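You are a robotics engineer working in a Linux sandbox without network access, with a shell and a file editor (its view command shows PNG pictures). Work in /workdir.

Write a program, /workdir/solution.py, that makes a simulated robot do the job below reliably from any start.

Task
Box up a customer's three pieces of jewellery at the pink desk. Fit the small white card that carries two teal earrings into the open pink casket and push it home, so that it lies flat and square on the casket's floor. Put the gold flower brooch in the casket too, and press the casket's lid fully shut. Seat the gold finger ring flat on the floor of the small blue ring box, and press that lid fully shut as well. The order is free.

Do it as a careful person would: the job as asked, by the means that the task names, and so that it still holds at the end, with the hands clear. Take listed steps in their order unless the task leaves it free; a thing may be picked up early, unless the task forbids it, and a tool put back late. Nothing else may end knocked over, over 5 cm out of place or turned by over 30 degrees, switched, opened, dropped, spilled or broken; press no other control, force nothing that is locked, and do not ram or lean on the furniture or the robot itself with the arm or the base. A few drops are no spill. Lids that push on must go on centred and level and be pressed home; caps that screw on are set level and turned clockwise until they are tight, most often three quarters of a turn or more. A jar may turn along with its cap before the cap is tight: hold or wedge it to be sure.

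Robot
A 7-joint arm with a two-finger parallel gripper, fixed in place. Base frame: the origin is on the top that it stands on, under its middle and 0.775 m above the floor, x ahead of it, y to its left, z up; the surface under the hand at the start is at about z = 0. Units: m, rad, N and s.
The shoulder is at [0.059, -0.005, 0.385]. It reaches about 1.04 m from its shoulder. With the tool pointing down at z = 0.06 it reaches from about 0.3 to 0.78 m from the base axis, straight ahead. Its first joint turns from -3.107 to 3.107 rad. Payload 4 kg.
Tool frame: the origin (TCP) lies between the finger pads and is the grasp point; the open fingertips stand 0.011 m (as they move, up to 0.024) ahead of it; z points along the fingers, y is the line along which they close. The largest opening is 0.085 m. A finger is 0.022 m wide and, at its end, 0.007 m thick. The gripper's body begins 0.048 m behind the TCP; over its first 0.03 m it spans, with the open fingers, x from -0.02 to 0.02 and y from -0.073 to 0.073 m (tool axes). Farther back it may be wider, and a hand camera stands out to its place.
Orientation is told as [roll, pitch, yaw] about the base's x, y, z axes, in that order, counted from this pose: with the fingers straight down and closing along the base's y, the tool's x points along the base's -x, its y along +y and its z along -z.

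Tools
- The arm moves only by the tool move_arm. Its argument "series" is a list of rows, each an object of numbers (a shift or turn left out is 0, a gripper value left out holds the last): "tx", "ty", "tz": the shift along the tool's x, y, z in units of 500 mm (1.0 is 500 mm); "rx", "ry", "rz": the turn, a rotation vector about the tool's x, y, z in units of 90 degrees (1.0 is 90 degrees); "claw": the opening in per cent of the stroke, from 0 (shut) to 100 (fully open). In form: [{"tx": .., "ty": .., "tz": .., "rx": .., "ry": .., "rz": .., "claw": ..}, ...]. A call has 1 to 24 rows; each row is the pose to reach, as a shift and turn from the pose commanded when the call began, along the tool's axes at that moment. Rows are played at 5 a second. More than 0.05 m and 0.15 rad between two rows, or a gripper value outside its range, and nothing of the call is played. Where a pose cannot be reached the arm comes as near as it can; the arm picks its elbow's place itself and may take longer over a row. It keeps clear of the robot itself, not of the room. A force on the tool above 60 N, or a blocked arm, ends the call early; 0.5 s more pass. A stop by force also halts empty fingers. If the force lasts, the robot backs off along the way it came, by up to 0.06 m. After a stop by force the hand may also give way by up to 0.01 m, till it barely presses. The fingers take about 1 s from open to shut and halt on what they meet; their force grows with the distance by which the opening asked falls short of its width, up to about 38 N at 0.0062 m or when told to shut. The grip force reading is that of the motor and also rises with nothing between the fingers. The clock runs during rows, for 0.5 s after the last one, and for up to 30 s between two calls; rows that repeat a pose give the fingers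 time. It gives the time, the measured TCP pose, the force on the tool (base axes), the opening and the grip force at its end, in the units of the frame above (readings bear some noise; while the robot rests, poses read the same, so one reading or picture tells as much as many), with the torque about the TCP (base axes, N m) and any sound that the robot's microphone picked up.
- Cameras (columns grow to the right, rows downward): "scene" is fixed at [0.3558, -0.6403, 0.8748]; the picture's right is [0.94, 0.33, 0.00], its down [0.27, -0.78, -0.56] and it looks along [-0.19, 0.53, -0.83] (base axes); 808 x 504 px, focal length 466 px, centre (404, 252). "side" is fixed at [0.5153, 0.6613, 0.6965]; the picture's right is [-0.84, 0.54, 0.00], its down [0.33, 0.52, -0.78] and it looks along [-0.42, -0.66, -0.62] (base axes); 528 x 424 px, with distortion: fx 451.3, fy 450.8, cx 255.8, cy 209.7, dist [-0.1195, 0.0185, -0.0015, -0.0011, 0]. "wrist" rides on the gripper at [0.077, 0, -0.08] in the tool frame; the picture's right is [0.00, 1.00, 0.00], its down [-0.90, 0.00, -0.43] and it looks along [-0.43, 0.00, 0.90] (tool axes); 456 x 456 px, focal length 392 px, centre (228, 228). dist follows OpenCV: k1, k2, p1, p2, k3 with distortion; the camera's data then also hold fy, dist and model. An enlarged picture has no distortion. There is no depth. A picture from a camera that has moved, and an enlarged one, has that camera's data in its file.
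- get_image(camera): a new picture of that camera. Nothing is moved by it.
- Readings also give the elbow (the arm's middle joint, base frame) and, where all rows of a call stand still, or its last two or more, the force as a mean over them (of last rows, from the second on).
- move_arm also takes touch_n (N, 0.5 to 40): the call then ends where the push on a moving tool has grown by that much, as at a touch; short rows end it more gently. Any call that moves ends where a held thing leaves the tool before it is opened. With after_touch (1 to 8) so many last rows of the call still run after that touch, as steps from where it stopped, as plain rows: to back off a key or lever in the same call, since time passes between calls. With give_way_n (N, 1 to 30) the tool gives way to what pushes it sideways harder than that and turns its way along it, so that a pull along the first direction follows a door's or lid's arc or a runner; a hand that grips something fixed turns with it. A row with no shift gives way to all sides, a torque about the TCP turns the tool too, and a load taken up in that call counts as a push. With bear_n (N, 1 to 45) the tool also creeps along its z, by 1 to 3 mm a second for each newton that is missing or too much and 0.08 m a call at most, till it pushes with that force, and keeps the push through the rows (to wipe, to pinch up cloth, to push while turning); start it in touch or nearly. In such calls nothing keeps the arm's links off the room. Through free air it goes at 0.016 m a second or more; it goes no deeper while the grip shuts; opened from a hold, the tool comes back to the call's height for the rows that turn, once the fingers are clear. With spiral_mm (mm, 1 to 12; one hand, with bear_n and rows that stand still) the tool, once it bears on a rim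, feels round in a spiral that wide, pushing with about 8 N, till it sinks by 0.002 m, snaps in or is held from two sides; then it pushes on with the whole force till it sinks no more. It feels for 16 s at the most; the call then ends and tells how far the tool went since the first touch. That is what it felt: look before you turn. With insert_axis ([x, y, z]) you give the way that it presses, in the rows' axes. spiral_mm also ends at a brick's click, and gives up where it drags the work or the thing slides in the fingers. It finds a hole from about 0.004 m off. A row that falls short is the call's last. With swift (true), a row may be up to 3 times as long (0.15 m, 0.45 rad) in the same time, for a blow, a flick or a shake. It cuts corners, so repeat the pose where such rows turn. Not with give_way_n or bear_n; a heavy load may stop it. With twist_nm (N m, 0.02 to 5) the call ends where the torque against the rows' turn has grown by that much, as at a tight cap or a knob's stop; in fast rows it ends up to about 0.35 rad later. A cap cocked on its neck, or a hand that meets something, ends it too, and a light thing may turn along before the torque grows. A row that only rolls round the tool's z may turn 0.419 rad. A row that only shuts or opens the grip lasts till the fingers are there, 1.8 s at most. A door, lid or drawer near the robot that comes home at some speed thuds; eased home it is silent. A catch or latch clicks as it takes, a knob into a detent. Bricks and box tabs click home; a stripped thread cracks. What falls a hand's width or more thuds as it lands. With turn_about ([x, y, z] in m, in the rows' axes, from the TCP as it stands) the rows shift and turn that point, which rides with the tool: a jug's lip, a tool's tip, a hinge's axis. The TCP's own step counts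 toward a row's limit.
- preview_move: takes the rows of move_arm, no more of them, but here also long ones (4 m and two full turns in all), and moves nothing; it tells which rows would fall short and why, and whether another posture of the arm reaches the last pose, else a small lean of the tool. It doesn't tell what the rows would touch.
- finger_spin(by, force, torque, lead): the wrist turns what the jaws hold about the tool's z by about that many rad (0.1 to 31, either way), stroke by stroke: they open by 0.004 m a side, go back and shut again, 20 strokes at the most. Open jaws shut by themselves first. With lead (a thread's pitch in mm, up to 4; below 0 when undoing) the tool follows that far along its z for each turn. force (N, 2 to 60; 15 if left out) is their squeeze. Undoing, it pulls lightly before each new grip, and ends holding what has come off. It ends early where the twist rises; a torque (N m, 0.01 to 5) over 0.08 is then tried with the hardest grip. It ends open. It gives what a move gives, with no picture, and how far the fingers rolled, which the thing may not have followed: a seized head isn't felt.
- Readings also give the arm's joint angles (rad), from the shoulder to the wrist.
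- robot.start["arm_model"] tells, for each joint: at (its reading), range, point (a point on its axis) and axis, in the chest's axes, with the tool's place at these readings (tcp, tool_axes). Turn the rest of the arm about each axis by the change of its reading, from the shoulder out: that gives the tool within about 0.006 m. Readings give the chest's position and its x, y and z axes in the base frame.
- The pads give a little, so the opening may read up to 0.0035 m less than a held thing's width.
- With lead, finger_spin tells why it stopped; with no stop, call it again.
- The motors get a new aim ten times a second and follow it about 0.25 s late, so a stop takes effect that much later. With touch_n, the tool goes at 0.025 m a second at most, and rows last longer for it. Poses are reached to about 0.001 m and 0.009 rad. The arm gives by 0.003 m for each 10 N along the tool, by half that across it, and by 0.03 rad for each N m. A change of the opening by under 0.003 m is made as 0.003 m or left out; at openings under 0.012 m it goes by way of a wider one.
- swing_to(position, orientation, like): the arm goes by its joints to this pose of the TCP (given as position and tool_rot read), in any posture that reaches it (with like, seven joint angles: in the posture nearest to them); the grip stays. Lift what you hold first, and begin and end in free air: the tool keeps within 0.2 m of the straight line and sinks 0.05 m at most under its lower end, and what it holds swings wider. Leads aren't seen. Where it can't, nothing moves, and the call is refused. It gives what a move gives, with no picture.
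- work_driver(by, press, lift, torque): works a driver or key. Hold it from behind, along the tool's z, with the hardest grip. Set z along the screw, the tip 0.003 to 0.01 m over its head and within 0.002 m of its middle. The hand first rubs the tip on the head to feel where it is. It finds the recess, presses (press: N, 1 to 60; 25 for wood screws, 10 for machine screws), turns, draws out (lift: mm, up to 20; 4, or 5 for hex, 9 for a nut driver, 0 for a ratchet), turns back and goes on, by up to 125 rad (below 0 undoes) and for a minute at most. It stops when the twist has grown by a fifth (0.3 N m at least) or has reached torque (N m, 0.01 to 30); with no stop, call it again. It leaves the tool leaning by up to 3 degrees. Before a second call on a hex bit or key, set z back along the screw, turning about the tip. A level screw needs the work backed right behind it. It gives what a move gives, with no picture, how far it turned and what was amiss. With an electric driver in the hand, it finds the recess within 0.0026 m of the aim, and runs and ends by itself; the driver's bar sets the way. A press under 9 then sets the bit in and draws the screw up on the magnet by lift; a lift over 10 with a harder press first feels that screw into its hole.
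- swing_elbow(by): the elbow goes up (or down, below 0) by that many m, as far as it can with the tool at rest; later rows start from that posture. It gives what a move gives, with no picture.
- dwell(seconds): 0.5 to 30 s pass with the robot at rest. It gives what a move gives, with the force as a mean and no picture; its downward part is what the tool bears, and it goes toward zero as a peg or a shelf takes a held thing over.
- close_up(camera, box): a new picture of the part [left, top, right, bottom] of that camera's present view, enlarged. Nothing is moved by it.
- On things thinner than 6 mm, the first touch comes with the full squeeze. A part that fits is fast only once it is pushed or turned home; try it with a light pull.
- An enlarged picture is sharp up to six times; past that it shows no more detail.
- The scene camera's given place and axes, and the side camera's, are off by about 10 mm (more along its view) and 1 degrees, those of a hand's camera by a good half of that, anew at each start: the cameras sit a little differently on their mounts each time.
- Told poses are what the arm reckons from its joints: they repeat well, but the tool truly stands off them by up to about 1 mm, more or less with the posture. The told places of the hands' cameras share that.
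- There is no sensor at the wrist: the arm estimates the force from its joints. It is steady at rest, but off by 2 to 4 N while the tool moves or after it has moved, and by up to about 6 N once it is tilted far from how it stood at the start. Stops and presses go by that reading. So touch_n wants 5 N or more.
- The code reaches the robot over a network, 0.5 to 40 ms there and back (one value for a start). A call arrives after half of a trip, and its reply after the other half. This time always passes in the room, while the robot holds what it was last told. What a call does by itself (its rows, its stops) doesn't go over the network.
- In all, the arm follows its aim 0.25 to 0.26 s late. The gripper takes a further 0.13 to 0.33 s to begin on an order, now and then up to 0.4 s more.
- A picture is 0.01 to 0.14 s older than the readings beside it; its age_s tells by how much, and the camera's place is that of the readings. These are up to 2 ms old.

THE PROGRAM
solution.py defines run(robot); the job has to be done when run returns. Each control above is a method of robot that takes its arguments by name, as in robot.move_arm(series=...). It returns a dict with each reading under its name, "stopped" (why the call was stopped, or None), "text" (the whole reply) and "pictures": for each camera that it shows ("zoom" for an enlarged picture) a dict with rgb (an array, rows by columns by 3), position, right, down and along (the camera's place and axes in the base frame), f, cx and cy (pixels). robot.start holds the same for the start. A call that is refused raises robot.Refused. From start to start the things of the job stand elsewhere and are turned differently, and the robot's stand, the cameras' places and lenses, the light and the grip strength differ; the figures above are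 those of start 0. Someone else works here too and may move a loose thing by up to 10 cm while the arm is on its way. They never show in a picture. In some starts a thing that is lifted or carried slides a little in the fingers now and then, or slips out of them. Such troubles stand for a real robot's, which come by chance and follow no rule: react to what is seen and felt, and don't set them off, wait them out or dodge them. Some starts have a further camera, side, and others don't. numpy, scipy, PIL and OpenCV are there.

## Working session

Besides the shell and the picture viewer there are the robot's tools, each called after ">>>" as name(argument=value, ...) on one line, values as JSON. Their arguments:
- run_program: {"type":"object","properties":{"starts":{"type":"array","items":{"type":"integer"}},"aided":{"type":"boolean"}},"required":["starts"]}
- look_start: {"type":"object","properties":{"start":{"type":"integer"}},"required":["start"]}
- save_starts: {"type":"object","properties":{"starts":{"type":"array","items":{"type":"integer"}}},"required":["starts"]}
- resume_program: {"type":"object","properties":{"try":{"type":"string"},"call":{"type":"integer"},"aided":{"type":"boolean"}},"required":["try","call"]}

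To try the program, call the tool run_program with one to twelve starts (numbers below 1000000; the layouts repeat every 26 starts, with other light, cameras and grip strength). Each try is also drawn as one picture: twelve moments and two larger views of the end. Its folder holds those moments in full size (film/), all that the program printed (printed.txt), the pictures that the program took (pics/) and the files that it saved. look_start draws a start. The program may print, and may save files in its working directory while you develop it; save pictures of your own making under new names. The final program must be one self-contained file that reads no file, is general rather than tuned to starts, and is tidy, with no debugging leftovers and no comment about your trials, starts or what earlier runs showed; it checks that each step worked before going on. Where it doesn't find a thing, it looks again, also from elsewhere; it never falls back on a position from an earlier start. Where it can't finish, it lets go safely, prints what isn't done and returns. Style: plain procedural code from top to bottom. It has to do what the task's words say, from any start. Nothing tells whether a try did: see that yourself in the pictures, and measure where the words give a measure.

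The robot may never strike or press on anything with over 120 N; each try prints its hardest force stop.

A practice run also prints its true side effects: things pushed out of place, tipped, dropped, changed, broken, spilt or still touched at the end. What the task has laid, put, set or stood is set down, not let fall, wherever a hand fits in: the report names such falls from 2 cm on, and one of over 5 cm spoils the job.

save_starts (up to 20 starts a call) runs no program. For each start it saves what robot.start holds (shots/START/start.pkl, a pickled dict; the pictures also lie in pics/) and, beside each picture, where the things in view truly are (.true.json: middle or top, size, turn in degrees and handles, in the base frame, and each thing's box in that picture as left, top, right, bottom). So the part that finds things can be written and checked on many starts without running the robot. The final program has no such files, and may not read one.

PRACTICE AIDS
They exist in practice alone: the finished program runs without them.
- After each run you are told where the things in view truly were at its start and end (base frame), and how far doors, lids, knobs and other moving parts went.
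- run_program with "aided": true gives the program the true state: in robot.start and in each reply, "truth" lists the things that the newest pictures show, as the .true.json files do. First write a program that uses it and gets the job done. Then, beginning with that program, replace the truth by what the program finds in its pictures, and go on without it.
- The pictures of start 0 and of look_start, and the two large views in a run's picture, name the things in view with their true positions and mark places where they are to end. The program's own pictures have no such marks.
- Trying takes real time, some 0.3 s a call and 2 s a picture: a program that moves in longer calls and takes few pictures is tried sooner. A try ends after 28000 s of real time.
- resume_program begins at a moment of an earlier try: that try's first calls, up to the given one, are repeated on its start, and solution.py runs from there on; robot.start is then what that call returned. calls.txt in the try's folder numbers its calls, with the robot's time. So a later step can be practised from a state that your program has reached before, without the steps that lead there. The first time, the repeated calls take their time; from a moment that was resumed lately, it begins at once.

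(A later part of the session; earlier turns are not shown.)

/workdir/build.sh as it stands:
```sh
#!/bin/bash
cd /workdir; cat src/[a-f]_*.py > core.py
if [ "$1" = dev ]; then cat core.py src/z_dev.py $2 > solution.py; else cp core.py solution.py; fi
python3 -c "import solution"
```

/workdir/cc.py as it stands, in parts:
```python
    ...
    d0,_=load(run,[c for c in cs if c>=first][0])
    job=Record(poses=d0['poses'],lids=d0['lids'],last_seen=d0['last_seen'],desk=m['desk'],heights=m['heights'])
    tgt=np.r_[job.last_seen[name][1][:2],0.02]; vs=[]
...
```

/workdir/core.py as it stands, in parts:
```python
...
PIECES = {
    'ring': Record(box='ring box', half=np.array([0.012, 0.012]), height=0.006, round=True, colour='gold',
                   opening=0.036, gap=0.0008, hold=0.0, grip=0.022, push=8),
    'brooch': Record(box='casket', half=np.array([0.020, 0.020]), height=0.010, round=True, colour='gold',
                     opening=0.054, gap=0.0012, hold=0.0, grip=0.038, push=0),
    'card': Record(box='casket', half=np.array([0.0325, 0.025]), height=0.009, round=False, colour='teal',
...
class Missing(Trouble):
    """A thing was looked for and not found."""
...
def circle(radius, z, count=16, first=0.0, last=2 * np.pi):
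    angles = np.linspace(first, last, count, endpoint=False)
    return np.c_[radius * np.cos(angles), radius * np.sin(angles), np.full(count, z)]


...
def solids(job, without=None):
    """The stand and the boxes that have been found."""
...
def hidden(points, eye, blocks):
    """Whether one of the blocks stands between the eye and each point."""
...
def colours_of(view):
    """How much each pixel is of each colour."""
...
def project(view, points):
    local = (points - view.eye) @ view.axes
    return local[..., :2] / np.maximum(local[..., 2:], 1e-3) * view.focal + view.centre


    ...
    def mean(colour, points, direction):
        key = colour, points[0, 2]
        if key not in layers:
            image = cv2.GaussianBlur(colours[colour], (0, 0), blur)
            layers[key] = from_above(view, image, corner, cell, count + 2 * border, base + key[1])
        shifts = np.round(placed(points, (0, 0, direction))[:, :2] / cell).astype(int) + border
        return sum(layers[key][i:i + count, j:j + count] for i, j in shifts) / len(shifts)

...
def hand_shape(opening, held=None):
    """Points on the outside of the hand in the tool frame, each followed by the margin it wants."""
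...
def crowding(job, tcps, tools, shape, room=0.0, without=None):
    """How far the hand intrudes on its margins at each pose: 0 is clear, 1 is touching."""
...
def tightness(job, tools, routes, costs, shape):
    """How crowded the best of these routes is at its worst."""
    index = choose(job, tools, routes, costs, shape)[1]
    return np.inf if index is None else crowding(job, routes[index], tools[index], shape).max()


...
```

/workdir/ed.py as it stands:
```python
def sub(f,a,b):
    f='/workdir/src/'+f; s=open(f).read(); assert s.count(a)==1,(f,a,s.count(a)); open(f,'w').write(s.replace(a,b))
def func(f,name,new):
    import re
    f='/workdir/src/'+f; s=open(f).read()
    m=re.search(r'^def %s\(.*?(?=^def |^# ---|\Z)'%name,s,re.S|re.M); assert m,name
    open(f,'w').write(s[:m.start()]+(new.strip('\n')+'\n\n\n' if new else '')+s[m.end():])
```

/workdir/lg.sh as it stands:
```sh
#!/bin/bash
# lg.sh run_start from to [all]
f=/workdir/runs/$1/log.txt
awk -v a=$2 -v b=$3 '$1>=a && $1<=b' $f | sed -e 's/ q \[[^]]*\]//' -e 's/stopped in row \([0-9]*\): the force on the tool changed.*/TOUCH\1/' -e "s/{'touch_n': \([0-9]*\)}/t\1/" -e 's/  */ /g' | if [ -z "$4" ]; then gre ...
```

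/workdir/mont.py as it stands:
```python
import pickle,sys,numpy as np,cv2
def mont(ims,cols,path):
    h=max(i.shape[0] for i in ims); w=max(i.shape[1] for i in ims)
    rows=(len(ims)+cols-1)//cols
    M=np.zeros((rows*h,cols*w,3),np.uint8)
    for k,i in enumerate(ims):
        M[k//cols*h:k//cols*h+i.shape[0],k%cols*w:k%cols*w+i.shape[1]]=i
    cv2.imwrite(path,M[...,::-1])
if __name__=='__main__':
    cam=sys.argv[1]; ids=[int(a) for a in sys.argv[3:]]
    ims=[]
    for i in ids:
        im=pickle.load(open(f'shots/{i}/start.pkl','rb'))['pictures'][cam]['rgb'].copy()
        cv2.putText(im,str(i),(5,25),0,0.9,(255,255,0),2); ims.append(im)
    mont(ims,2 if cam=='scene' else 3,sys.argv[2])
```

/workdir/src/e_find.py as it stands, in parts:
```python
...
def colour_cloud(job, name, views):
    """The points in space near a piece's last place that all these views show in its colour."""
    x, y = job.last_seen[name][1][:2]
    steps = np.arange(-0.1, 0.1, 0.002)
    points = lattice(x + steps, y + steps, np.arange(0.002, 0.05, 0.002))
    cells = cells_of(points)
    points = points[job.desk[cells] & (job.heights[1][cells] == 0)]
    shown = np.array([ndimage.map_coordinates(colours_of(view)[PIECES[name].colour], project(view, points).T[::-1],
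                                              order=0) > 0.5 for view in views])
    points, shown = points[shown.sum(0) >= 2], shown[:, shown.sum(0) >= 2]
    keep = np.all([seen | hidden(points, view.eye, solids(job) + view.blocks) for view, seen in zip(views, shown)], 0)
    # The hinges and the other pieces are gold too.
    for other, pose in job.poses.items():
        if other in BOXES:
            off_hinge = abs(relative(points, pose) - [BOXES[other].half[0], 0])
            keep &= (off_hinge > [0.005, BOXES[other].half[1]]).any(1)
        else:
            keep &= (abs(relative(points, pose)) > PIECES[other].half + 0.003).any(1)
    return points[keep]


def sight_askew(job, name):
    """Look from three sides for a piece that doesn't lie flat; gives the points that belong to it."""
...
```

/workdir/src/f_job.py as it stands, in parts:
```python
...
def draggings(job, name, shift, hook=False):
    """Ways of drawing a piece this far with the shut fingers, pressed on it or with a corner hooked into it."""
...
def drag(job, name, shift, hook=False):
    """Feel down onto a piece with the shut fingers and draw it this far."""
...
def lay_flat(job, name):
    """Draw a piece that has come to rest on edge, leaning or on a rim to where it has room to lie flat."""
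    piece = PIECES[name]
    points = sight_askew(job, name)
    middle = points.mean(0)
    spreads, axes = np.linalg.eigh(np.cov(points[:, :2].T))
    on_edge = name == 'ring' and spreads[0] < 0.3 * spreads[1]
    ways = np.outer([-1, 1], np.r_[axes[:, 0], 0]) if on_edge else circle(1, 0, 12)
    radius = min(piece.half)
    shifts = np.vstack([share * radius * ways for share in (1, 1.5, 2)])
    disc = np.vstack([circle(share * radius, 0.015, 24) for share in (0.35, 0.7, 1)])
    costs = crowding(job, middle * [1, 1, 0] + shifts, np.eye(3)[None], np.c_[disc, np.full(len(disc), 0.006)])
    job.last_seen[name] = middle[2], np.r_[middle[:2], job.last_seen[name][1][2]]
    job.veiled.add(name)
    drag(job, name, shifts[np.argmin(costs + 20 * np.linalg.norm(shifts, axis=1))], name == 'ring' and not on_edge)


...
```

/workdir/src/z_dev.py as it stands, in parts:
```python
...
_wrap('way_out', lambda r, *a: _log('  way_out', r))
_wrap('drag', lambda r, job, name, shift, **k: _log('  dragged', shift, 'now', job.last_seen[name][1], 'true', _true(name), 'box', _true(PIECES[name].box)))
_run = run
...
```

View /workdir/v/a.png

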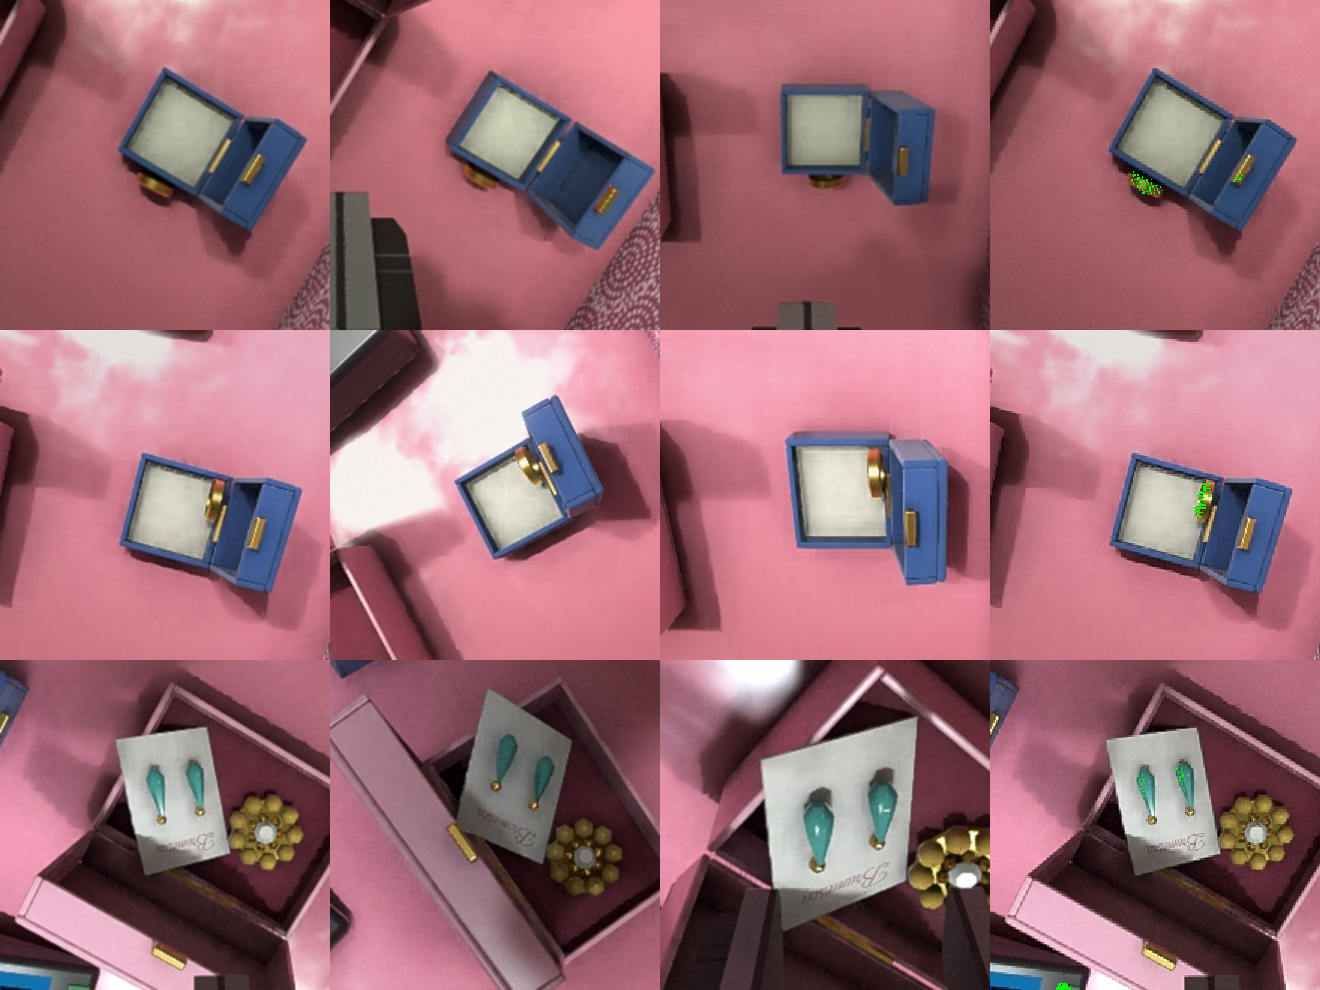

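```bash
cd /workdir && cat h2.py; python3 - <<'E'
from ed import *
sub('e_find.py',"""    shown = np.array([ndimage.map_coordinates(colours_of(view)[PIECES[name].colour], project(view, points).T[::-1],
                                              order=0) > 0.5 for view in views])
""","""    masks = [cv2.dilate(colours_of(view)[PIECES[name].colour], None) > 0.5 for view in views]
    shown = np.array([ndimage.map_coordinates(mask, project(view, points).T[::-1], order=0)
                      for view, mask in zip(views, masks)])
""")
sub('f_job.py',"spreads[0] < 0.3 * spreads[1]","spreads[0] < 0.45 * spreads[1]")
E
cat > h3.py <<'E'

# harness: the ring was just lost near the ring box; do the ring box only
_find = find
def find(job, name, looks=30):
    if name == 'ring' and name not in job.last_seen:
        job.last_seen[name] = 0.0, job.poses['ring box'] + [0.005, -0.005, 0]
        raise Missing('harness')
    return _find(job, name, looks)
_pack, _shut = pack, shut
def pack(job, name):
    if name == 'ring': _pack(job, name)
def shut(job, name):
    if name == 'ring box': _shut(job, name)
E
./build.sh dev h3.py; python3 cc.py 032_start23 ring 72 180 0 | tail -1; python3 cc.py 030_start110 ring 91 200 1 | tail -1;  python3 cc.py 013_start8 ring 169 260 2 | tail -1; grep -n "^ *\(7[0-3]\|89\|9[0-2]\)" runs/032_start23/calls.txt runs/030_start110/calls.txt | cut -c1-150 | head
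```

```text
# harness: ring only
for _k in ('brooch', 'card'): PIECES[_k].box_ = PIECES[_k].box
_attempt = attempt
def attempt(job, step, *names, tries=8):
    if names and names[0] in ('brooch', 'card'): return step is find
    if step.__name__ == 'shut': return False
    return _attempt(job, step, *names, tries=min(tries, 3))
0.1458296775817871 470 431 [0.2134 0.3831 0.0135] [0.0025 0.0049] [ 0.66 -0.75] z range [0.002 0.012 0.028]
0.14608407020568848 336 321 [ 0.1604 -0.4383  0.0202] [0.0012 0.0053] [ 0.01 -1.  ] z range [0.002 0.02  0.04 ]
244 [ 0.281 -0.117  0.381] [([0.306, -0.458, 0.005], 0), ([0.398, -0.198, 0.019], 20)]
runs/032_start23/calls.txt:70:70 105.4 s move_arm
runs/032_start23/calls.txt:71:71 106.5 s dwell
runs/032_start23/calls.txt:72:72 107.7 s move_arm
runs/032_start23/calls.txt:73:73 109.4 s move_arm
runs/032_start23/calls.txt:89:89 119.9 s close_up
runs/032_start23/calls.txt:90:90 122.1 s move_arm
runs/032_start23/calls.txt:91:91 122.1 s get_image
runs/032_start23/calls.txt:92:92 122.2 s close_up
runs/032_start23/calls.txt:700:700 763.7 s get_image
runs/032_start23/calls.txt:701:701 763.8 s close_upTraceback (most recent call last):
  File "/workdir/cc.py", line 27, in <module>
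    t=time.time(); allp=colour_cloud(job,name,vs); r=sight_askew(job,name); s,a=np.linalg.eigh(np.cov(r[:,:2].T))
                                                     ~~~~~~~~~~~^^^^^^^^^^
  File "/workdir/core.py", line 1056, in sight_askew
    raise Missing(f'the {name} was not found askew either')
core.Missing: the ring was not found askew either
```

```bash
cd /workdir && sed "s/heights=m\['heights'\]/heights=[h*0 for h in m['heights']]/; s/desk=m\['desk'\]/desk=m['desk']|True/" cc.py > cc2.py && python3 cc2.py 013_start8 ring 169 260 2 2>&1 | tail -1
```

```text
core.Missing: the ring was not found askew either
```

>>> resume_program(try="032_start23", call=71, aided=true)

```text
start 23: the program crashed; ended at 200 s after 81 calls; force stops 0; side effects: none; picture: runs/033_start23/film.png
truly, at the start (base frame, m): drop earring card middle [0.33, 0.24, 0.005], turned -63.0 degrees; pink trinket casket top [0.099, 0.283, 0.024], turned 45.0 degrees; flower brooch middle [-0.085, 0.239, 0.005], turned -40.0 degrees; pink trinket casket lid middle [0.054, 0.327, 0.078], turned to 100.0 degrees (shut 0.0, open 100.0); finger ring middle [0.139, 0.218, 0.003], turned -20.0 degrees; blue ring box top [0.191, 0.403, 0.012], turned -45.0 degrees; blue ring box lid middle [0.219, 0.431, 0.043], turned to 100.0 degrees (shut 0.0, open 100.0); wire bead necklace middle [0.03, 0.643, 0.163], turned -115.0 degrees; marker cap middle [-0.114, 0.497, 0.164], turned -45.0 degrees; wire bead necklace middle [0.077, 0.676, 0.172], turned -25.0 degrees; hand gel cap middle [0.11, 0.569, 0.097], turned -45.0 degrees; wire bead necklace middle [0.097, 0.667, 0.163], turned -25.0 degrees; wire bead necklace middle [0.026, 0.7, 0.181], turned 155.0 degrees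; wire bead necklace middle [0.006, 0.709, 0.181], turned 155.0 degrees; rose picture tile middle [0.229, 0.586, 0.14], turned -37.0 degrees; pompom pen middle [-0.153, 0.508, 0.103], turned -45.0 degrees
truly, at the end (base frame, m): drop earring card middle [0.33, 0.24, 0.005], turned -63.0 degrees; flower brooch middle [-0.085, 0.239, 0.005], turned -40.0 degrees; pink trinket casket lid middle [0.054, 0.327, 0.078], turned to 100.0 degrees (shut 0.0, open 100.0); finger ring middle [0.223, 0.375, 0.003], turned -162.0 degrees; blue ring box top [0.191, 0.403, 0.012], turned -45.0 degrees; blue ring box lid middle [0.219, 0.431, 0.043], turned to 100.0 degrees (shut 0.0, open 100.0); ring box middle [0.191, 0.403, 0.01], turned -45.0 degrees; lace box lid middle [0.306, 0.493, 0.082], turned -43.0 degrees; church picture tile middle [0.384, 0.431, 0.14], turned -43.0 degrees; lace-covered box middle [0.306, 0.493, 0.041], turned -43.0 degrees; owl picture tile middle [0.306, 0.509, 0.14], turned -48.0 degrees; trinket casket middle [0.099, 0.283, 0.02], turned 45.0 degrees; pink desk middle drawer middle [0.263, 0.261, -0.105], slid to 0.0 (shut 0.0, open 0.22); card terminal middle [0.046, 0.442, 0.021], turned -37.0 degrees; card terminal ok key middle [0.031, 0.389, 0.02], slid to -0.0 (shut 0.0, open 0.003); rose picture tile middle [0.229, 0.586, 0.14], turned -37.0 degrees
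truly, parts that move: pink trinket casket lid turns from 0 (shut) to 100 (open) degrees: 100 at the start, 100 to 100 on the way, 100 at the end; blue ring box lid turns from 0 (shut) to 100 (open) degrees: 100 at the start, 100 to 100 on the way, 100 at the end; card terminal ok key slides from 0 (shut) to 3 (open) mm: -0 at the start, -0 to -0 on the way, -0 at the end; cash register seven key slides from 0 (shut) to 3 (open) mm: -0 at the start, -0 to -0 on the way, -0 at the end; cash register four key slides from 0 (shut) to 3 (open) mm: -0 at the start, -0 to -0 on the way, -0 at the end; cash register eight key slides from 0 (shut) to 3 (open) mm: -0 at the start, -0 to -0 on the way, -0 at the end; cash register one key slides from 0 (shut) to 3 (open) mm: -0 at the start, -0 to -0 on the way, -0 at the end; cash register five key slides from 0 (shut) to 3 (open) mm: -0 at the start, -0 to -0 on the way, -0 at the end
[27] find: harness
Traceback (most recent call last):
  File "solution.py", line 1684, in run
    try: _run(_Robot(robot))
         ~~~~^^^^^^^^^^^^^^^
  File "solution.py", line 1606, in run
    if piece.box == box and not attempt(job, pack, name):
                                ~~~~~~~^^^^^^^^^^^^^^^^^
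  File "solution.py", line 1550, in attempt
    step(job, *names)
    ~~~~^^^^^^^^^^^^^
  File "solution.py", line 1706, in pack
    if name == 'ring': _pack(job, name)
                       ~~~~~^^^^^^^^^^^
  File "solution.py", line 1465, in pack
    recover(job, name)
    ~~~~~~~^^^^^^^^^^^
  File "solution.py", line 1660, in g
    _D.job = job; _log('>>', name, *[x for x in a if isinstance(x, str)]); return f(job, *a, **k)
                                                                                  ~^^^^^^^^^^^^^^
  File "solution.py", line 1242, in recover
    lay_flat(job, name)
    ~~~~~~~~^^^^^^^^^^^
  File "solution.py", line 1660, in g
    _D.job = job; _log('>>', name, *[x for x in a if isinstance(x, str)]); return f(job, *a, **k)
                                                                                  ~^^^^^^^^^^^^^^
  File "solution.py", line 1233, in lay_flat
    drag(job, name, shifts[np.argmin(costs + 20 * np.linalg.norm(shifts, axis=1))], name == 'ring' and not on_edge)
    ~~~~^^^^^^^^^^^^^^^^^^^^^^^^^^^^^^^^^^^^^^^^^^^^^^^^^^^^^^^^^^^^^^^^^^^^^^^^^^^^^^^^^^^^^^^^^^^^^^^^^^^^^^^^^^^
  File "solution.py", line 1655, in g
    r = f(*a, **k); after(r, *a, **k); return r
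                    ~~~~~^^^^^^^^^^^^
TypeError: <lambda>() takes 4 positional arguments but 5 were given
```

>>> resume_program(try="030_start110", call=92, aided=true)

```text
start 110: the program crashed; ended at 224 s after 84 calls; force stops 0; side effects: none; picture: runs/034_start110/film.png
truly, at the start (base frame, m): drop earring card middle [0.021, -0.197, 0.005], turned 95.0 degrees; pink trinket casket top [0.13, -0.27, 0.024], turned -90.0 degrees; flower brooch middle [0.186, -0.157, 0.005], turned 92.0 degrees; pink trinket casket lid middle [0.193, -0.27, 0.078], turned to 100.0 degrees (shut 0.0, open 100.0); finger ring middle [0.03, -0.253, 0.003], turned 24.0 degrees; blue ring box top [0.15, -0.42, 0.012], turned 180.0 degrees; blue ring box lid middle [0.15, -0.46, 0.043], turned to 100.0 degrees (shut 0.0, open 100.0); church picture tile middle [0.033, -0.576, 0.14], turned -178.0 degrees; owl picture tile middle [0.143, -0.576, 0.14], turned 177.0 degrees; cash register four key middle [0.047, -0.66, 0.142], slid to -0.0 (shut 0.0, open 0.003); cash register seven key middle [0.089, -0.66, 0.155], slid to -0.0 (shut 0.0, open 0.003); cash register one key middle [0.005, -0.66, 0.129], slid to -0.0 (shut 0.0, open 0.003); cash register five key middle [0.047, -0.701, 0.142], slid to -0.0 (shut 0.0, open 0.003); cash register eight key middle [0.089, -0.701, 0.155], slid to -0.0 (shut 0.0, open 0.003); lace box lid middle [0.132, -0.564, 0.082], turned -178.0 degrees; cash register two key middle [0.005, -0.701, 0.129], slid to -0.0 (shut 0.0, open 0.003)
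truly, at the end (base frame, m): drop earring card middle [-0.054, -0.156, 0.005], turned 101.0 degrees; pink trinket casket top [0.13, -0.27, 0.024], turned -90.0 degrees; flower brooch middle [0.186, -0.157, 0.005], turned 92.0 degrees; pink trinket casket lid middle [0.193, -0.27, 0.078], turned to 100.0 degrees (shut 0.0, open 100.0); finger ring middle [0.159, -0.466, 0.023], turned -7.0 degrees; blue ring box top [0.152, -0.447, 0.012], turned 173.0 degrees; blue ring box lid middle [0.147, -0.486, 0.043], turned to 98.4 degrees (shut 0.0, open 100.0); lace box lid middle [0.132, -0.564, 0.082], turned -178.0 degrees; owl picture tile middle [0.143, -0.576, 0.14], turned 177.0 degrees; ring box middle [0.152, -0.447, 0.01], turned 173.0 degrees; lace-covered box middle [0.132, -0.564, 0.041], turned -178.0 degrees; rose picture tile middle [0.253, -0.576, 0.14], turned -172.0 degrees; church picture tile middle [0.033, -0.576, 0.14], turned -178.0 degrees; hand gel cap middle [0.324, -0.48, 0.097], turned 180.0 degrees; hand gel bottle middle [0.324, -0.48, 0.05], turned 180.0 degrees; card terminal middle [0.28, -0.345, 0.021], turned -172.0 degrees
truly, parts that move: pink trinket casket lid turns from 0 (shut) to 100 (open) degrees: 100 at the start, 100 to 100 on the way, 100 at the end; blue ring box lid turns from 0 (shut) to 100 (open) degrees: 100 at the start, 98.4 to 100 on the way, 98.4 at the end; cash register four key slides from 0 (shut) to 3 (open) mm: -0 at the start, -0 to -0 on the way, -0 at the end; cash register seven key slides from 0 (shut) to 3 (open) mm: -0 at the start, -0 to -0 on the way, -0 at the end; cash register one key slides from 0 (shut) to 3 (open) mm: -0 at the start, -0 to -0 on the way, -0 at the end; cash register five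 key slides from 0 (shut) to 3 (open) mm: -0 at the start, -0 to -0 on the way, -0 at the end; cash register eight key slides from 0 (shut) to 3 (open) mm: -0 at the start, -0 to -0 on the way, -0 at the end; cash register two key slides from 0 (shut) to 3 (open) mm: -0 at the start, -0 to -0 on the way, -0 at the end
[34] find: harness
Traceback (most recent call last):
  File "solution.py", line 1684, in run
    try: _run(_Robot(robot))
         ~~~~^^^^^^^^^^^^^^^
  File "solution.py", line 1606, in run
    if piece.box == box and not attempt(job, pack, name):
                                ~~~~~~~^^^^^^^^^^^^^^^^^
  File "solution.py", line 1550, in attempt
    step(job, *names)
    ~~~~^^^^^^^^^^^^^
  File "solution.py", line 1706, in pack
    if name == 'ring': _pack(job, name)
                       ~~~~~^^^^^^^^^^^
  File "solution.py", line 1465, in pack
    recover(job, name)
    ~~~~~~~^^^^^^^^^^^
  File "solution.py", line 1660, in g
    _D.job = job; _log('>>', name, *[x for x in a if isinstance(x, str)]); return f(job, *a, **k)
                                                                                  ~^^^^^^^^^^^^^^
  File "solution.py", line 1242, in recover
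    lay_flat(job, name)
    ~~~~~~~~^^^^^^^^^^^
  File "solution.py", line 1660, in g
    _D.job = job; _log('>>', name, *[x for x in a if isinstance(x, str)]); return f(job, *a, **k)
                                                                                  ~^^^^^^^^^^^^^^
  File "solution.py", line 1233, in lay_flat
    drag(job, name, shifts[np.argmin(costs + 20 * np.linalg.norm(shifts, axis=1))], name == 'ring' and not on_edge)
    ~~~~^^^^^^^^^^^^^^^^^^^^^^^^^^^^^^^^^^^^^^^^^^^^^^^^^^^^^^^^^^^^^^^^^^^^^^^^^^^^^^^^^^^^^^^^^^^^^^^^^^^^^^^^^^^
  File "solution.py", line 1655, in g
    r = f(*a, **k); after(r, *a, **k); return r
                    ~~~~~^^^^^^^^^^^^
TypeError: <lambda>() takes 4 positional arguments but 5 were given
```

```bash
cd /workdir && sed -i 's/lambda r, job, name, shift, \*\*k: _log/lambda r, job, name, shift, *a, **k: _log/' src/z_dev.py; ./lg.sh 034_start110 55 90 a | grep -A30 lay_flat | cut -c1-230;  ./lg.sh 033_start23 55 90 a | grep -A30 askew | grep -A30 " askew" | cut -c1-230
```

```text
 62 191.8 >> lay_flat ring
 62 191.8 >> sight_askew ring
 62 191.8 choose 0.02 own 0.00 crowd [0.] head 15 pitch 15 roll -0 r 0.463 az -94 tw 109
 63 194.1 move 8 [ 0.102 -0.4413 0.222 ] w 0.07 F [-0.8 -1.4 0. ] 
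 64 194.1 choose 0.49 own 0.48 crowd [0.] head -15 pitch 35 roll -0 r 0.400 az -119 tw 104
 65 195.9 move 6 [ 0.0209 -0.3911 0.2206] w 0.07 F [ 0.7 -1.6 0.7] 
 66 197.2 move 3 [ 0.0385 -0.396 0.1922] w 0.07 F [ 1.5 -0.9 -0.5] 
 67 197.2 choose 0.48 own 0.48 crowd [0.] head 30 pitch -5 roll -0 r 0.426 az -72 tw 102
 68 198.0 move 1 [ 0.0201 -0.3908 0.2201] w 0.07 F [ 1.3 -1.4 0.5] 
 69 201.2 move 10 [ 0.1703 -0.4175 0.2292] w 0.07 F [-0.6 -2.3 0.4] 
 70 201.9 move 1 [ 0.1716 -0.4177 0.2292] w 0.07 F [-0.8 -0.7 -0.6] 
 71 201.9 askew 565 middle [ 0.1603 -0.439 0.0228] sd [0.0019 0.0054] minor [ 0.013 -0.9999] true (array([ 0.16 , -0.438 , 1.6057]), 0.023, 90)
 71 201.9 >> drag ring
 71 201.9 choose 85.84 own 0.47 crowd [ 0. 5.34 14.06 1.14] head 30 pitch 10 roll -0 r 0.497 az -85 tw 115
 72 201.9 preview every row is in reach
 73 203.8 move 3 [ 0.1346 -0.4547 0.2287] w 0.07 F [-0.4 -1. -1.6] 
 74 205.9 move 7 [ 0.1502 -0.4435 0.1175] w 0.07 F [-0.7 -1.8 1.4] 
 75 207.8 move 1 [ 0.1501 -0.4435 0.1176] w 0.0 F [-0.7 -1.7 1.3] 
 76 207.8 scan ring score 0.24 [ 0.1651 -0.4446 0. ] err [ 5.1 -6.6 -92. ] z0.023
 76 207.8 scan ring score 0.37 [ 0.1607 -0.4482 0. ] err [ 0.7 -10.2 -92. ] z0.023
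 77 209.3 move 1 [ 0.1519 -0.4446 0.1189] w 0.0 F [-0.5 -1.9 0.2] 
 78 212.4 move 13 t7 [ 0.1602 -0.4384 0.0686] w 0.0 F [ 1.3 -2.5 -0.3] 
 79 215.8 move 24 t6 [ 0.1602 -0.4397 0.0582] w 0.0 F [-1.2 -1.1 2.8] TOUCH14
 80 217.6 move 6 t6 [ 0.1604 -0.4392 0.0582] w 0.0 F [ 0.4 -1.1 0.9] TOUCH6
 81 218.3 move 1 [ 0.1603 -0.4395 0.0581] w 0.0 F [ 0.3 -1.2 2.1] 
 82 221.4 move 13 t15 [ 0.1608 -0.4632 0.0563] w 0.0 F [ 0.4 0.4 -0.1] 
 83 222.1 move 1 [ 0.1606 -0.4633 0.0648] w 0.0 F [-0.8 0.6 -1.7] 
 84 223.8 move 6 [ 0.1509 -0.4682 0.1184] w 0.0 F [-0.2 -1.2 -0.4] 
 84 223.8 real 240s MB 145 cast [ 0.0853 0.0047 -0.0082]
 68 178.5 askew 405 middle [0.2138 0.3835 0.0114] sd [0.0026 0.0052] minor [-0.7325 0.6808] true (array([ 0.213 , 0.384 , -0.7156]), 0.011, 90)
 68 178.5 >> drag ring
 68 178.5 choose 1.19 own 0.57 crowd [0. 0.1 0. 0. ] head 135 pitch 25 roll -0 r 0.380 az 43 tw 92
 69 178.5 preview every row is in reach
 70 181.4 move 9 [0.2736 0.3235 0.2189] w 0.0703 F [-0.9 3.8 -3.6] 
 71 183.8 move 9 [0.2344 0.3616 0.103 ] w 0.0703 F [-0.2 3.1 -1.8] 
 72 185.5 move 1 [0.2347 0.3615 0.1031] w 0.0 F [ 0.6 1.6 -2.2] 
 73 185.5 scan ring score 0.17 [0.2098 0.3731 0. ] err [ -3.2 -10.9 41. ] z0.011
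 73 185.5 scan ring score 0.17 [0.2094 0.3719 0. ] err [ -3.6 -12.1 41. ] z0.011
 74 186.3 move 1 [0.2359 0.3627 0.1032] w 0.0 F [ 0. 4.1 -1.7] 
 75 189.6 move 14 t7 [0.215 0.3817 0.0579] w 0.0 F [-0.3 2.1 -1.4] 
 76 193.2 move 24 t6 [0.2155 0.3816 0.0472] w 0.0 F [1.2 3. 0.8] TOUCH15
 77 194.7 move 6 t6 [0.2156 0.3816 0.0472] w 0.0 F [ 0.5 3.4 -0.4] TOUCH5
 78 195.4 move 1 [0.2156 0.3816 0.0471] w 0.0 F [0.3 3.1 1.1] 
 79 197.3 move 7 t15 [0.2238 0.3731 0.0457] w 0.0 F [-0.3 4.9 -4.8] 
 80 198.1 move 1 [0.2242 0.3728 0.0539] w 0.0 F [-1.1 3.2 -2.7] 
 81 199.8 move 6 [0.2433 0.3546 0.1032] w 0.0 F [ 1.4 3.4 -4.1] 
 81 199.8 real 197s MB 142 cast [-0.1888 -0.0006 -0.0496]
```

```bash
cd /workdir && python3 - <<'E'
from ed import *
func('f_job.py','lay_flat','''def lay_flat(job, name):
    """Draw a piece that has come to rest on edge, leaning or on a rim to where it has room to lie flat."""
    points = sight_askew(job, name)
    x, y, z = points.mean(0)
    job.last_seen[name] = z, np.array([x, y, job.last_seen[name][1][2]])
    job.veiled.add(name)
    spreads, axes = np.linalg.eigh(np.cov(points[:, :2].T))
    on_edge = name == 'ring' and spreads[0] < 0.45 * spreads[1]
    hook = name == 'ring' and not on_edge
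    radius = min(PIECES[name].half)
    ways = np.outer([-1, 1], np.r_[axes[:, 0], 0]) if on_edge else circle(1, 0, 8)
    shifts = np.vstack([share * radius * ways for share in (1.2, 2)])
    disc = np.vstack([np.c_[circle(share * radius, 0, 24), np.full(24, 0.006)] for share in (0.35, 0.7, 1)])
    start = np.array([x, y, 0.015])
    costs = crowding(job, start + shifts, np.eye(3)[None], disc) + 10 * hidden(start + shifts, start, solids(job))
    costs += [20 * np.linalg.norm(shift) + tightness(job, *draggings(job, name, shift, hook), hand_shape(0.0))
              for shift in shifts]
    drag(job, name, shifts[costs.argmin()], hook)
''')
E
./build.sh dev h3.py
```

```text
(no output)
```

>>> resume_program(try="030_start110", call=92, aided=true)

```text
start 110: the program ran to its end; ended at 302 s after 142 calls; force stops 0; side effects: none; picture: runs/035_start110/film.png
truly, at the start (base frame, m): drop earring card middle [0.021, -0.197, 0.005], turned 95.0 degrees; pink trinket casket top [0.13, -0.27, 0.024], turned -90.0 degrees; flower brooch middle [0.186, -0.157, 0.005], turned 92.0 degrees; pink trinket casket lid middle [0.193, -0.27, 0.078], turned to 100.0 degrees (shut 0.0, open 100.0); finger ring middle [0.03, -0.253, 0.003], turned 24.0 degrees; blue ring box top [0.15, -0.42, 0.012], turned 180.0 degrees; blue ring box lid middle [0.15, -0.46, 0.043], turned to 100.0 degrees (shut 0.0, open 100.0); church picture tile middle [0.033, -0.576, 0.14], turned -178.0 degrees; owl picture tile middle [0.143, -0.576, 0.14], turned 177.0 degrees; cash register four key middle [0.047, -0.66, 0.142], slid to -0.0 (shut 0.0, open 0.003); cash register seven key middle [0.089, -0.66, 0.155], slid to -0.0 (shut 0.0, open 0.003); cash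 register one key middle [0.005, -0.66, 0.129], slid to -0.0 (shut 0.0, open 0.003); cash register five key middle [0.047, -0.701, 0.142], slid to -0.0 (shut 0.0, open 0.003); cash register eight key middle [0.089, -0.701, 0.155], slid to -0.0 (shut 0.0, open 0.003); lace box lid middle [0.132, -0.564, 0.082], turned -178.0 degrees; cash register two key middle [0.005, -0.701, 0.129], slid to -0.0 (shut 0.0, open 0.003)
truly, at the end (base frame, m): drop earring card middle [-0.054, -0.156, 0.005], turned 101.0 degrees; pink trinket casket top [0.13, -0.27, 0.024], turned -90.0 degrees; flower brooch middle [0.186, -0.157, 0.005], turned 92.0 degrees; pink trinket casket lid middle [0.193, -0.27, 0.078], turned to 100.0 degrees (shut 0.0, open 100.0); finger ring middle [0.153, -0.423, 0.015], turned -29.0 degrees; blue ring box top [0.15, -0.42, 0.012], turned 180.0 degrees; blue ring box lid middle [0.15, -0.42, 0.033], turned to -0.0 degrees (shut 0.0, open 100.0); owl picture tile middle [0.143, -0.576, 0.14], turned 177.0 degrees; rose picture tile middle [0.253, -0.576, 0.14], turned -172.0 degrees; church picture tile middle [0.033, -0.576, 0.14], turned -178.0 degrees; lace box lid middle [0.132, -0.564, 0.082], turned -178.0 degrees; hand gel cap middle [0.324, -0.48, 0.097], turned 180.0 degrees; ring box middle [0.15, -0.42, 0.01], turned 180.0 degrees; cash register seven key middle [0.089, -0.66, 0.155], slid to -0.0 (shut 0.0, open 0.003); lace-covered box middle [0.132, -0.564, 0.041], turned -178.0 degrees; cash register four key middle [0.047, -0.66, 0.142], slid to -0.0 (shut 0.0, open 0.003)
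truly, parts that move: pink trinket casket lid turns from 0 (shut) to 100 (open) degrees: 100 at the start, 100 to 100 on the way, 100 at the end; blue ring box lid turns from 0 (shut) to 100 (open) degrees: 100 at the start, -0 to 100 on the way, -0 at the end; cash register four key slides from 0 (shut) to 3 (open) mm: -0 at the start, -0 to -0 on the way, -0 at the end; cash register seven key slides from 0 (shut) to 3 (open) mm: -0 at the start, -0 to -0 on the way, -0 at the end; cash register one key slides from 0 (shut) to 3 (open) mm: -0 at the start, -0 to -0 on the way, -0 at the end; cash register five key slides from 0 (shut) to 3 (open) mm: -0 at the start, -0 to -0 on the way, -0 at the end; cash register eight key slides from 0 (shut) to 3 (open) mm: -0 at the start, -0 to -0 on the way, -0 at the end; cash register two key slides from 0 (shut) to 3 (open) mm: -0 at the start, -0 to -0 on the way, -0 at the end
[37] find: harness
[142] All three pieces are packed and both lids are shut.
```

>>> resume_program(try="032_start23", call=71, aided=true)

```text
start 23: the program ran to its end; ended at 265 s after 122 calls; force stops 0; side effects: none; picture: runs/036_start23/film.png
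truly, at the start (base frame, m): drop earring card middle [0.33, 0.24, 0.005], turned -63.0 degrees; pink trinket casket top [0.099, 0.283, 0.024], turned 45.0 degrees; flower brooch middle [-0.085, 0.239, 0.005], turned -40.0 degrees; pink trinket casket lid middle [0.054, 0.327, 0.078], turned to 100.0 degrees (shut 0.0, open 100.0); finger ring middle [0.139, 0.218, 0.003], turned -20.0 degrees; blue ring box top [0.191, 0.403, 0.012], turned -45.0 degrees; blue ring box lid middle [0.219, 0.431, 0.043], turned to 100.0 degrees (shut 0.0, open 100.0); wire bead necklace middle [0.03, 0.643, 0.163], turned -115.0 degrees; marker cap middle [-0.114, 0.497, 0.164], turned -45.0 degrees; wire bead necklace middle [0.077, 0.676, 0.172], turned -25.0 degrees; hand gel cap middle [0.11, 0.569, 0.097], turned -45.0 degrees; wire bead necklace middle [0.097, 0.667, 0.163], turned -25.0 degrees; wire bead necklace middle [0.026, 0.7, 0.181], turned 155.0 degrees; wire bead necklace middle [0.006, 0.709, 0.181], turned 155.0 degrees; rose picture tile middle [0.229, 0.586, 0.14], turned -37.0 degrees; pompom pen middle [-0.153, 0.508, 0.103], turned -45.0 degrees
truly, at the end (base frame, m): drop earring card middle [0.33, 0.24, 0.005], turned -63.0 degrees; pink trinket casket top [0.099, 0.283, 0.024], turned 45.0 degrees; flower brooch middle [-0.085, 0.239, 0.005], turned -40.0 degrees; pink trinket casket lid middle [0.054, 0.327, 0.078], turned to 100.0 degrees (shut 0.0, open 100.0); finger ring middle [0.191, 0.403, 0.015], turned -45.0 degrees; blue ring box top [0.191, 0.404, 0.012], turned -45.0 degrees; blue ring box lid middle [0.191, 0.403, 0.033], turned to -0.0 degrees (shut 0.0, open 100.0); owl picture tile middle [0.306, 0.509, 0.14], turned -48.0 degrees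; rose picture tile middle [0.229, 0.586, 0.14], turned -37.0 degrees; church picture tile middle [0.384, 0.431, 0.14], turned -43.0 degrees; lace box lid middle [0.306, 0.493, 0.082], turned -43.0 degrees; hand gel cap middle [0.11, 0.569, 0.097], turned -45.0 degrees; ring box middle [0.191, 0.404, 0.01], turned -45.0 degrees; cash register seven key middle [0.403, 0.53, 0.155], slid to -0.0 (shut 0.0, open 0.003); lace-covered box middle [0.306, 0.493, 0.041], turned -43.0 degrees; cash register four key middle [0.433, 0.5, 0.142], slid to -0.0 (shut 0.0, open 0.003)
truly, parts that move: pink trinket casket lid turns from 0 (shut) to 100 (open) degrees: 100 at the start, 100 to 100 on the way, 100 at the end; blue ring box lid turns from 0 (shut) to 100 (open) degrees: 100 at the start, -0 to 100 on the way, -0 at the end; cash register seven key slides from 0 (shut) to 3 (open) mm: -0 at the start, -0 to -0 on the way, -0 at the end; cash register four key slides from 0 (shut) to 3 (open) mm: -0 at the start, -0 to -0 on the way, -0 at the end; cash register eight key slides from 0 (shut) to 3 (open) mm: -0 at the start, -0 to -0 on the way, -0 at the end; card terminal ok key slides from 0 (shut) to 3 (open) mm: -0 at the start, -0 to -0 on the way, -0 at the end; cash register one key slides from 0 (shut) to 3 (open) mm: -0 at the start, -0 to -0 on the way, -0 at the end; cash register five key slides from 0 (shut) to 3 (open) mm: -0 at the start, -0 to -0 on the way, -0 at the end
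[27] find: harness
[122] All three pieces are packed and both lids are shut.
```

```bash
cd /workdir; ./lg.sh 035_start110 60 130 | grep -A40 "askew [0-9]" | grep -v "tightness\|preview" | cut -c1-190; echo; ./lg.sh 036_start23 81 112 a | grep -A40 "pick ring" | grep -v "tightness\|preview" | cut -c1-170
```

```text
 75 203.6 askew 452 middle [ 0.1608 -0.4391 0.0208] sd [0.0016 0.0052] minor [ 0.0258 -0.9997] true (array([ 0.16 , -0.438 , 1.6057]), 0.023, 90)
 75 203.6 >> drag ring
 75 203.6 choose 17.98 own 2.65 crowd [1.29 2.55 1.11 1.19] head 270 pitch -5 roll -0 r 0.468 az -78 tw -12
 81 215.7 scan ring score 0.23 [ 0.1496 -0.4395 0. ] err [-10.4 -1.5 -92. ] z0.023
 81 215.7 scan ring score 0.16 [ 0.1492 -0.4343 0. ] err [-10.8 3.7 -92. ] z0.023
 89 229.6 dragged [-0.0004 0.0144 -0. ] now [ 0.1605 -0.4276 4.7113] true (array([ 0.158 , -0.429 , 1.0996]), 0.015, 180) box (array([ 0.15 , -0.421 , 4.7124]), 0.012, None)
 89 229.6 >> find ring
 89 229.6 choose 0.01 own 0.00 crowd [0.] head 270 pitch 15 roll -0 r 0.311 az -71 tw -19
 95 234.9 scan ring score 1.19 [ 0.1581 -0.4312 0. ] err [ 0.1 -2.2 -63. ] z0.015
 95 234.9 >> lies_well ring
 96 234.9 scan ring score 1.16 [ 0.1581 -0.4312 0. ] err [ 0.1 -2.2 -63. ] z0.015
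 97 234.9 edges ring box crisp 0.98 moved [-0.2 -0.2 0.1] err [-0.1 -1.1 0. ] z0.012
 97 234.9 >> drag ring
 97 234.9 choose 8.47 own 1.12 crowd [0. 1.21 0. 0. ] head -45 pitch 35 roll -0 r 0.274 az -104 tw 59
100 241.8 swin 0 {'by': 0.3} [ 0.0634 -0.3397 0.2208] w 0.0 F [ 0.2 -1.2 0. ] 
102 244.5 scan ring score 0.54 [ 0.1561 -0.4308 0. ] err [ -1.9 -1.8 -63. ] z0.015
103 244.5 >> find ring
103 244.5 choose 0.01 own 0.00 crowd [0.] head -30 pitch 15 roll -0 r 0.365 az -93 tw 63
106 249.7 swin 0 {'by': 0.3} [ 0.1115 -0.4051 0.2454] w 0.0 F [-0.2 -0.6 0.6] 
108 249.7 scan ring score 1.15 [ 0.1589 -0.4308 0. ] err [ 0.9 -1.8 -63. ] z0.015
108 249.7 choose 6.74 own 1.12 crowd [0. 0.94 0. 0. ] head -45 pitch 35 roll -0 r 0.273 az -104 tw 59
112 254.4 scan ring score 0.54 [ 0.1557 -0.4304 0. ] err [ -2.3 -1.4 -63. ] z0.015
120 269.8 dragged [-0.0082 0.0091 0. ] now [ 0.1524 -0.4235 0. ] true (array([ 0.153 , -0.423 , 1.0647]), 0.015, 180) box (array([ 0.15 , -0.421 , 4.7124]), 0.012, None)
120 269.8 >> find ring box
120 269.8 choose 0.00 own 0.00 crowd [0.] head -30 pitch 15 roll -0 r 0.356 az -94 tw 64
122 272.8 swin 0 {'by': 0.3} [ 0.0679 -0.3421 0.1974] w 0.0 F [ 1. -1.8 1.3] 
125 274.4 scan ring box score 1.28 [ 0.1509 -0.4221 4.7124] err [ 0.9 -1.1 0. ] z0.012
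125 274.4 edges ring box crisp 0.98 moved [ 0. -0. 0.1] err [ 0.9 -1.1 0.1] z0.012
125 274.4 edges ring box crisp 0.98 moved [ 1. -0.1 0. ] err [ 0.9 -1.2 0.1] z0.012
125 274.4 >> lies_well ring
126 274.4 scan ring score 1.79 [ 0.1532 -0.4243 0. ] err [ 0.2 -1.3 -61. ] z0.015
127 274.4 edges ring box crisp 0.98 moved [-0. 0.2 -0. ] err [ 0.9 -0.9 0.1] z0.012
127 274.4 >> shut ring box
127 274.4 choose 9.10 own 1.87 crowd [1.09 1.16 1.03 0.11 0. 0. 0. 0. 0. 0. 0.2 ] head 61 pitch -5 roll -10 r 0.376 az -82 tw 142
```

```bash
cd /workdir && ./lg.sh 036_start23 75 122 a | grep -A32 "pick ring" | grep -v "tightness\|preview" | cut -c1-170; ./build.sh dev
```

```text
 79 200.1 >> pick ring
 79 200.1 choose 2.50 own 1.98 crowd [0. 0.08] head 120 pitch 0 roll -0 r 0.409 az 66 tw 54
 81 205.5 move 3 [0.2241 0.3751 0.22 ] w 0.0 F [-1.3 2.8 -0.3] 
 82 207.9 move 9 [0.2237 0.3741 0.0892] w 0.0 F [-1.7 2.5 -0.9] 
 83 209.4 move 1 [0.2238 0.3739 0.0899] w 0.036 F [-0.9 3.3 -0.5] 
 84 209.4 scan ring score 1.77 [0.2245 0.3738 0. ] err [ 1.5 -1.2 72. ] z0.003
 85 210.3 move 1 [0.2253 0.3742 0.0899] w 0.036 F [-1.7 2. -1.8] 
 86 213.2 move 12 t8 [0.2237 0.3738 0.0312] w 0.036 F [ 0.3 3.1 -2.1] 
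 87 216.0 move 13 t6 [0.2244 0.3741 0.0229] w 0.036 F [-2.1 3.2 -0.5] TOUCH11
 88 216.7 move 1 [0.2246 0.3738 0.0247] w 0.036 F [-0.9 2.8 -2.3] 
 89 218.2 move 1 [0.2246 0.3738 0.0246] w 0.0211 F [-0.9 2.6 -2.2] 
 90 219.4 move 3 [0.2243 0.3736 0.0553] w 0.0211 F [-0.2 3.1 -3.6] 
 90 219.4 >> place ring
 90 219.4 choose 1.16 own 0.00 crowd [0. 0.13 0. ] head 225 pitch 0 roll -0 r 0.424 az 72 tw 153
 91 219.4 way [0.224 0.374 0.07 ] [0.259 0.341 0.07 ] [0.192 0.403 0.07 ] [0.192 0.403 0.067]
 92 220.7 move 1 [0.2245 0.3736 0.0704] w 0.0211 F [-1.1 2.8 -3. ] 
 93 224.9 move 18 [0.2591 0.3407 0.0701] w 0.0211 F [ 1.6 2.7 -1.8] 
 94 226.2 move 4 [0.1928 0.4034 0.0696] w 0.0211 F [0.2 2.5 0. ] 
 95 226.9 move 1 [0.1923 0.4033 0.0665] w 0.0211 F [-1.3 4.7 -0.9] 
 96 226.9 held ring offset [ 0.001 0. -0.0246] true rel [ 0.7 -0.1] 0.0031
 97 226.9 edges ring box crisp 0.96 moved [-0.2 -0.2 0.1] err [0.8 0.2 0.1] z0.012
 98 227.8 move 1 [0.1917 0.4027 0.0663] w 0.0211 F [-0.6 4.5 -1.8] 
 99 229.5 move 6 t7 [0.1921 0.404 0.0435] w 0.0211 F [-1.1 3. -1.9] 
100 231.5 move 12 t6 [0.1918 0.4038 0.0381] w 0.0211 F [-0.8 2.3 1.4] TOUCH7
101 232.6 dwel 0 {'seconds': 0.6} [0.1918 0.4037 0.0381] w 0.0211 F [-1. 2. 1.4] 
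102 234.3 move 13 t8 [0.192 0.4038 0.0381] w 0.0211 F [-0.9 1.3 1.5] TOUCH6
103 235.4 dwel 0 {'seconds': 0.6} [0.192 0.4038 0.0381] w 0.0211 F [-0.6 1.1 1.4] 
104 236.5 move 1 [0.192 0.4039 0.0381] w 0.0248 F [-0.5 1.5 0.8] 
105 238.8 move 9 [0.1912 0.4035 0.1032] w 0.0248 F [-0.4 3.2 -2.3] 
105 238.8 >> lies_well ring
106 238.8 scan ring score 1.65 [0.1921 0.4026 0. ] err [ 1.1 0.6 -45. ] z0.015
```

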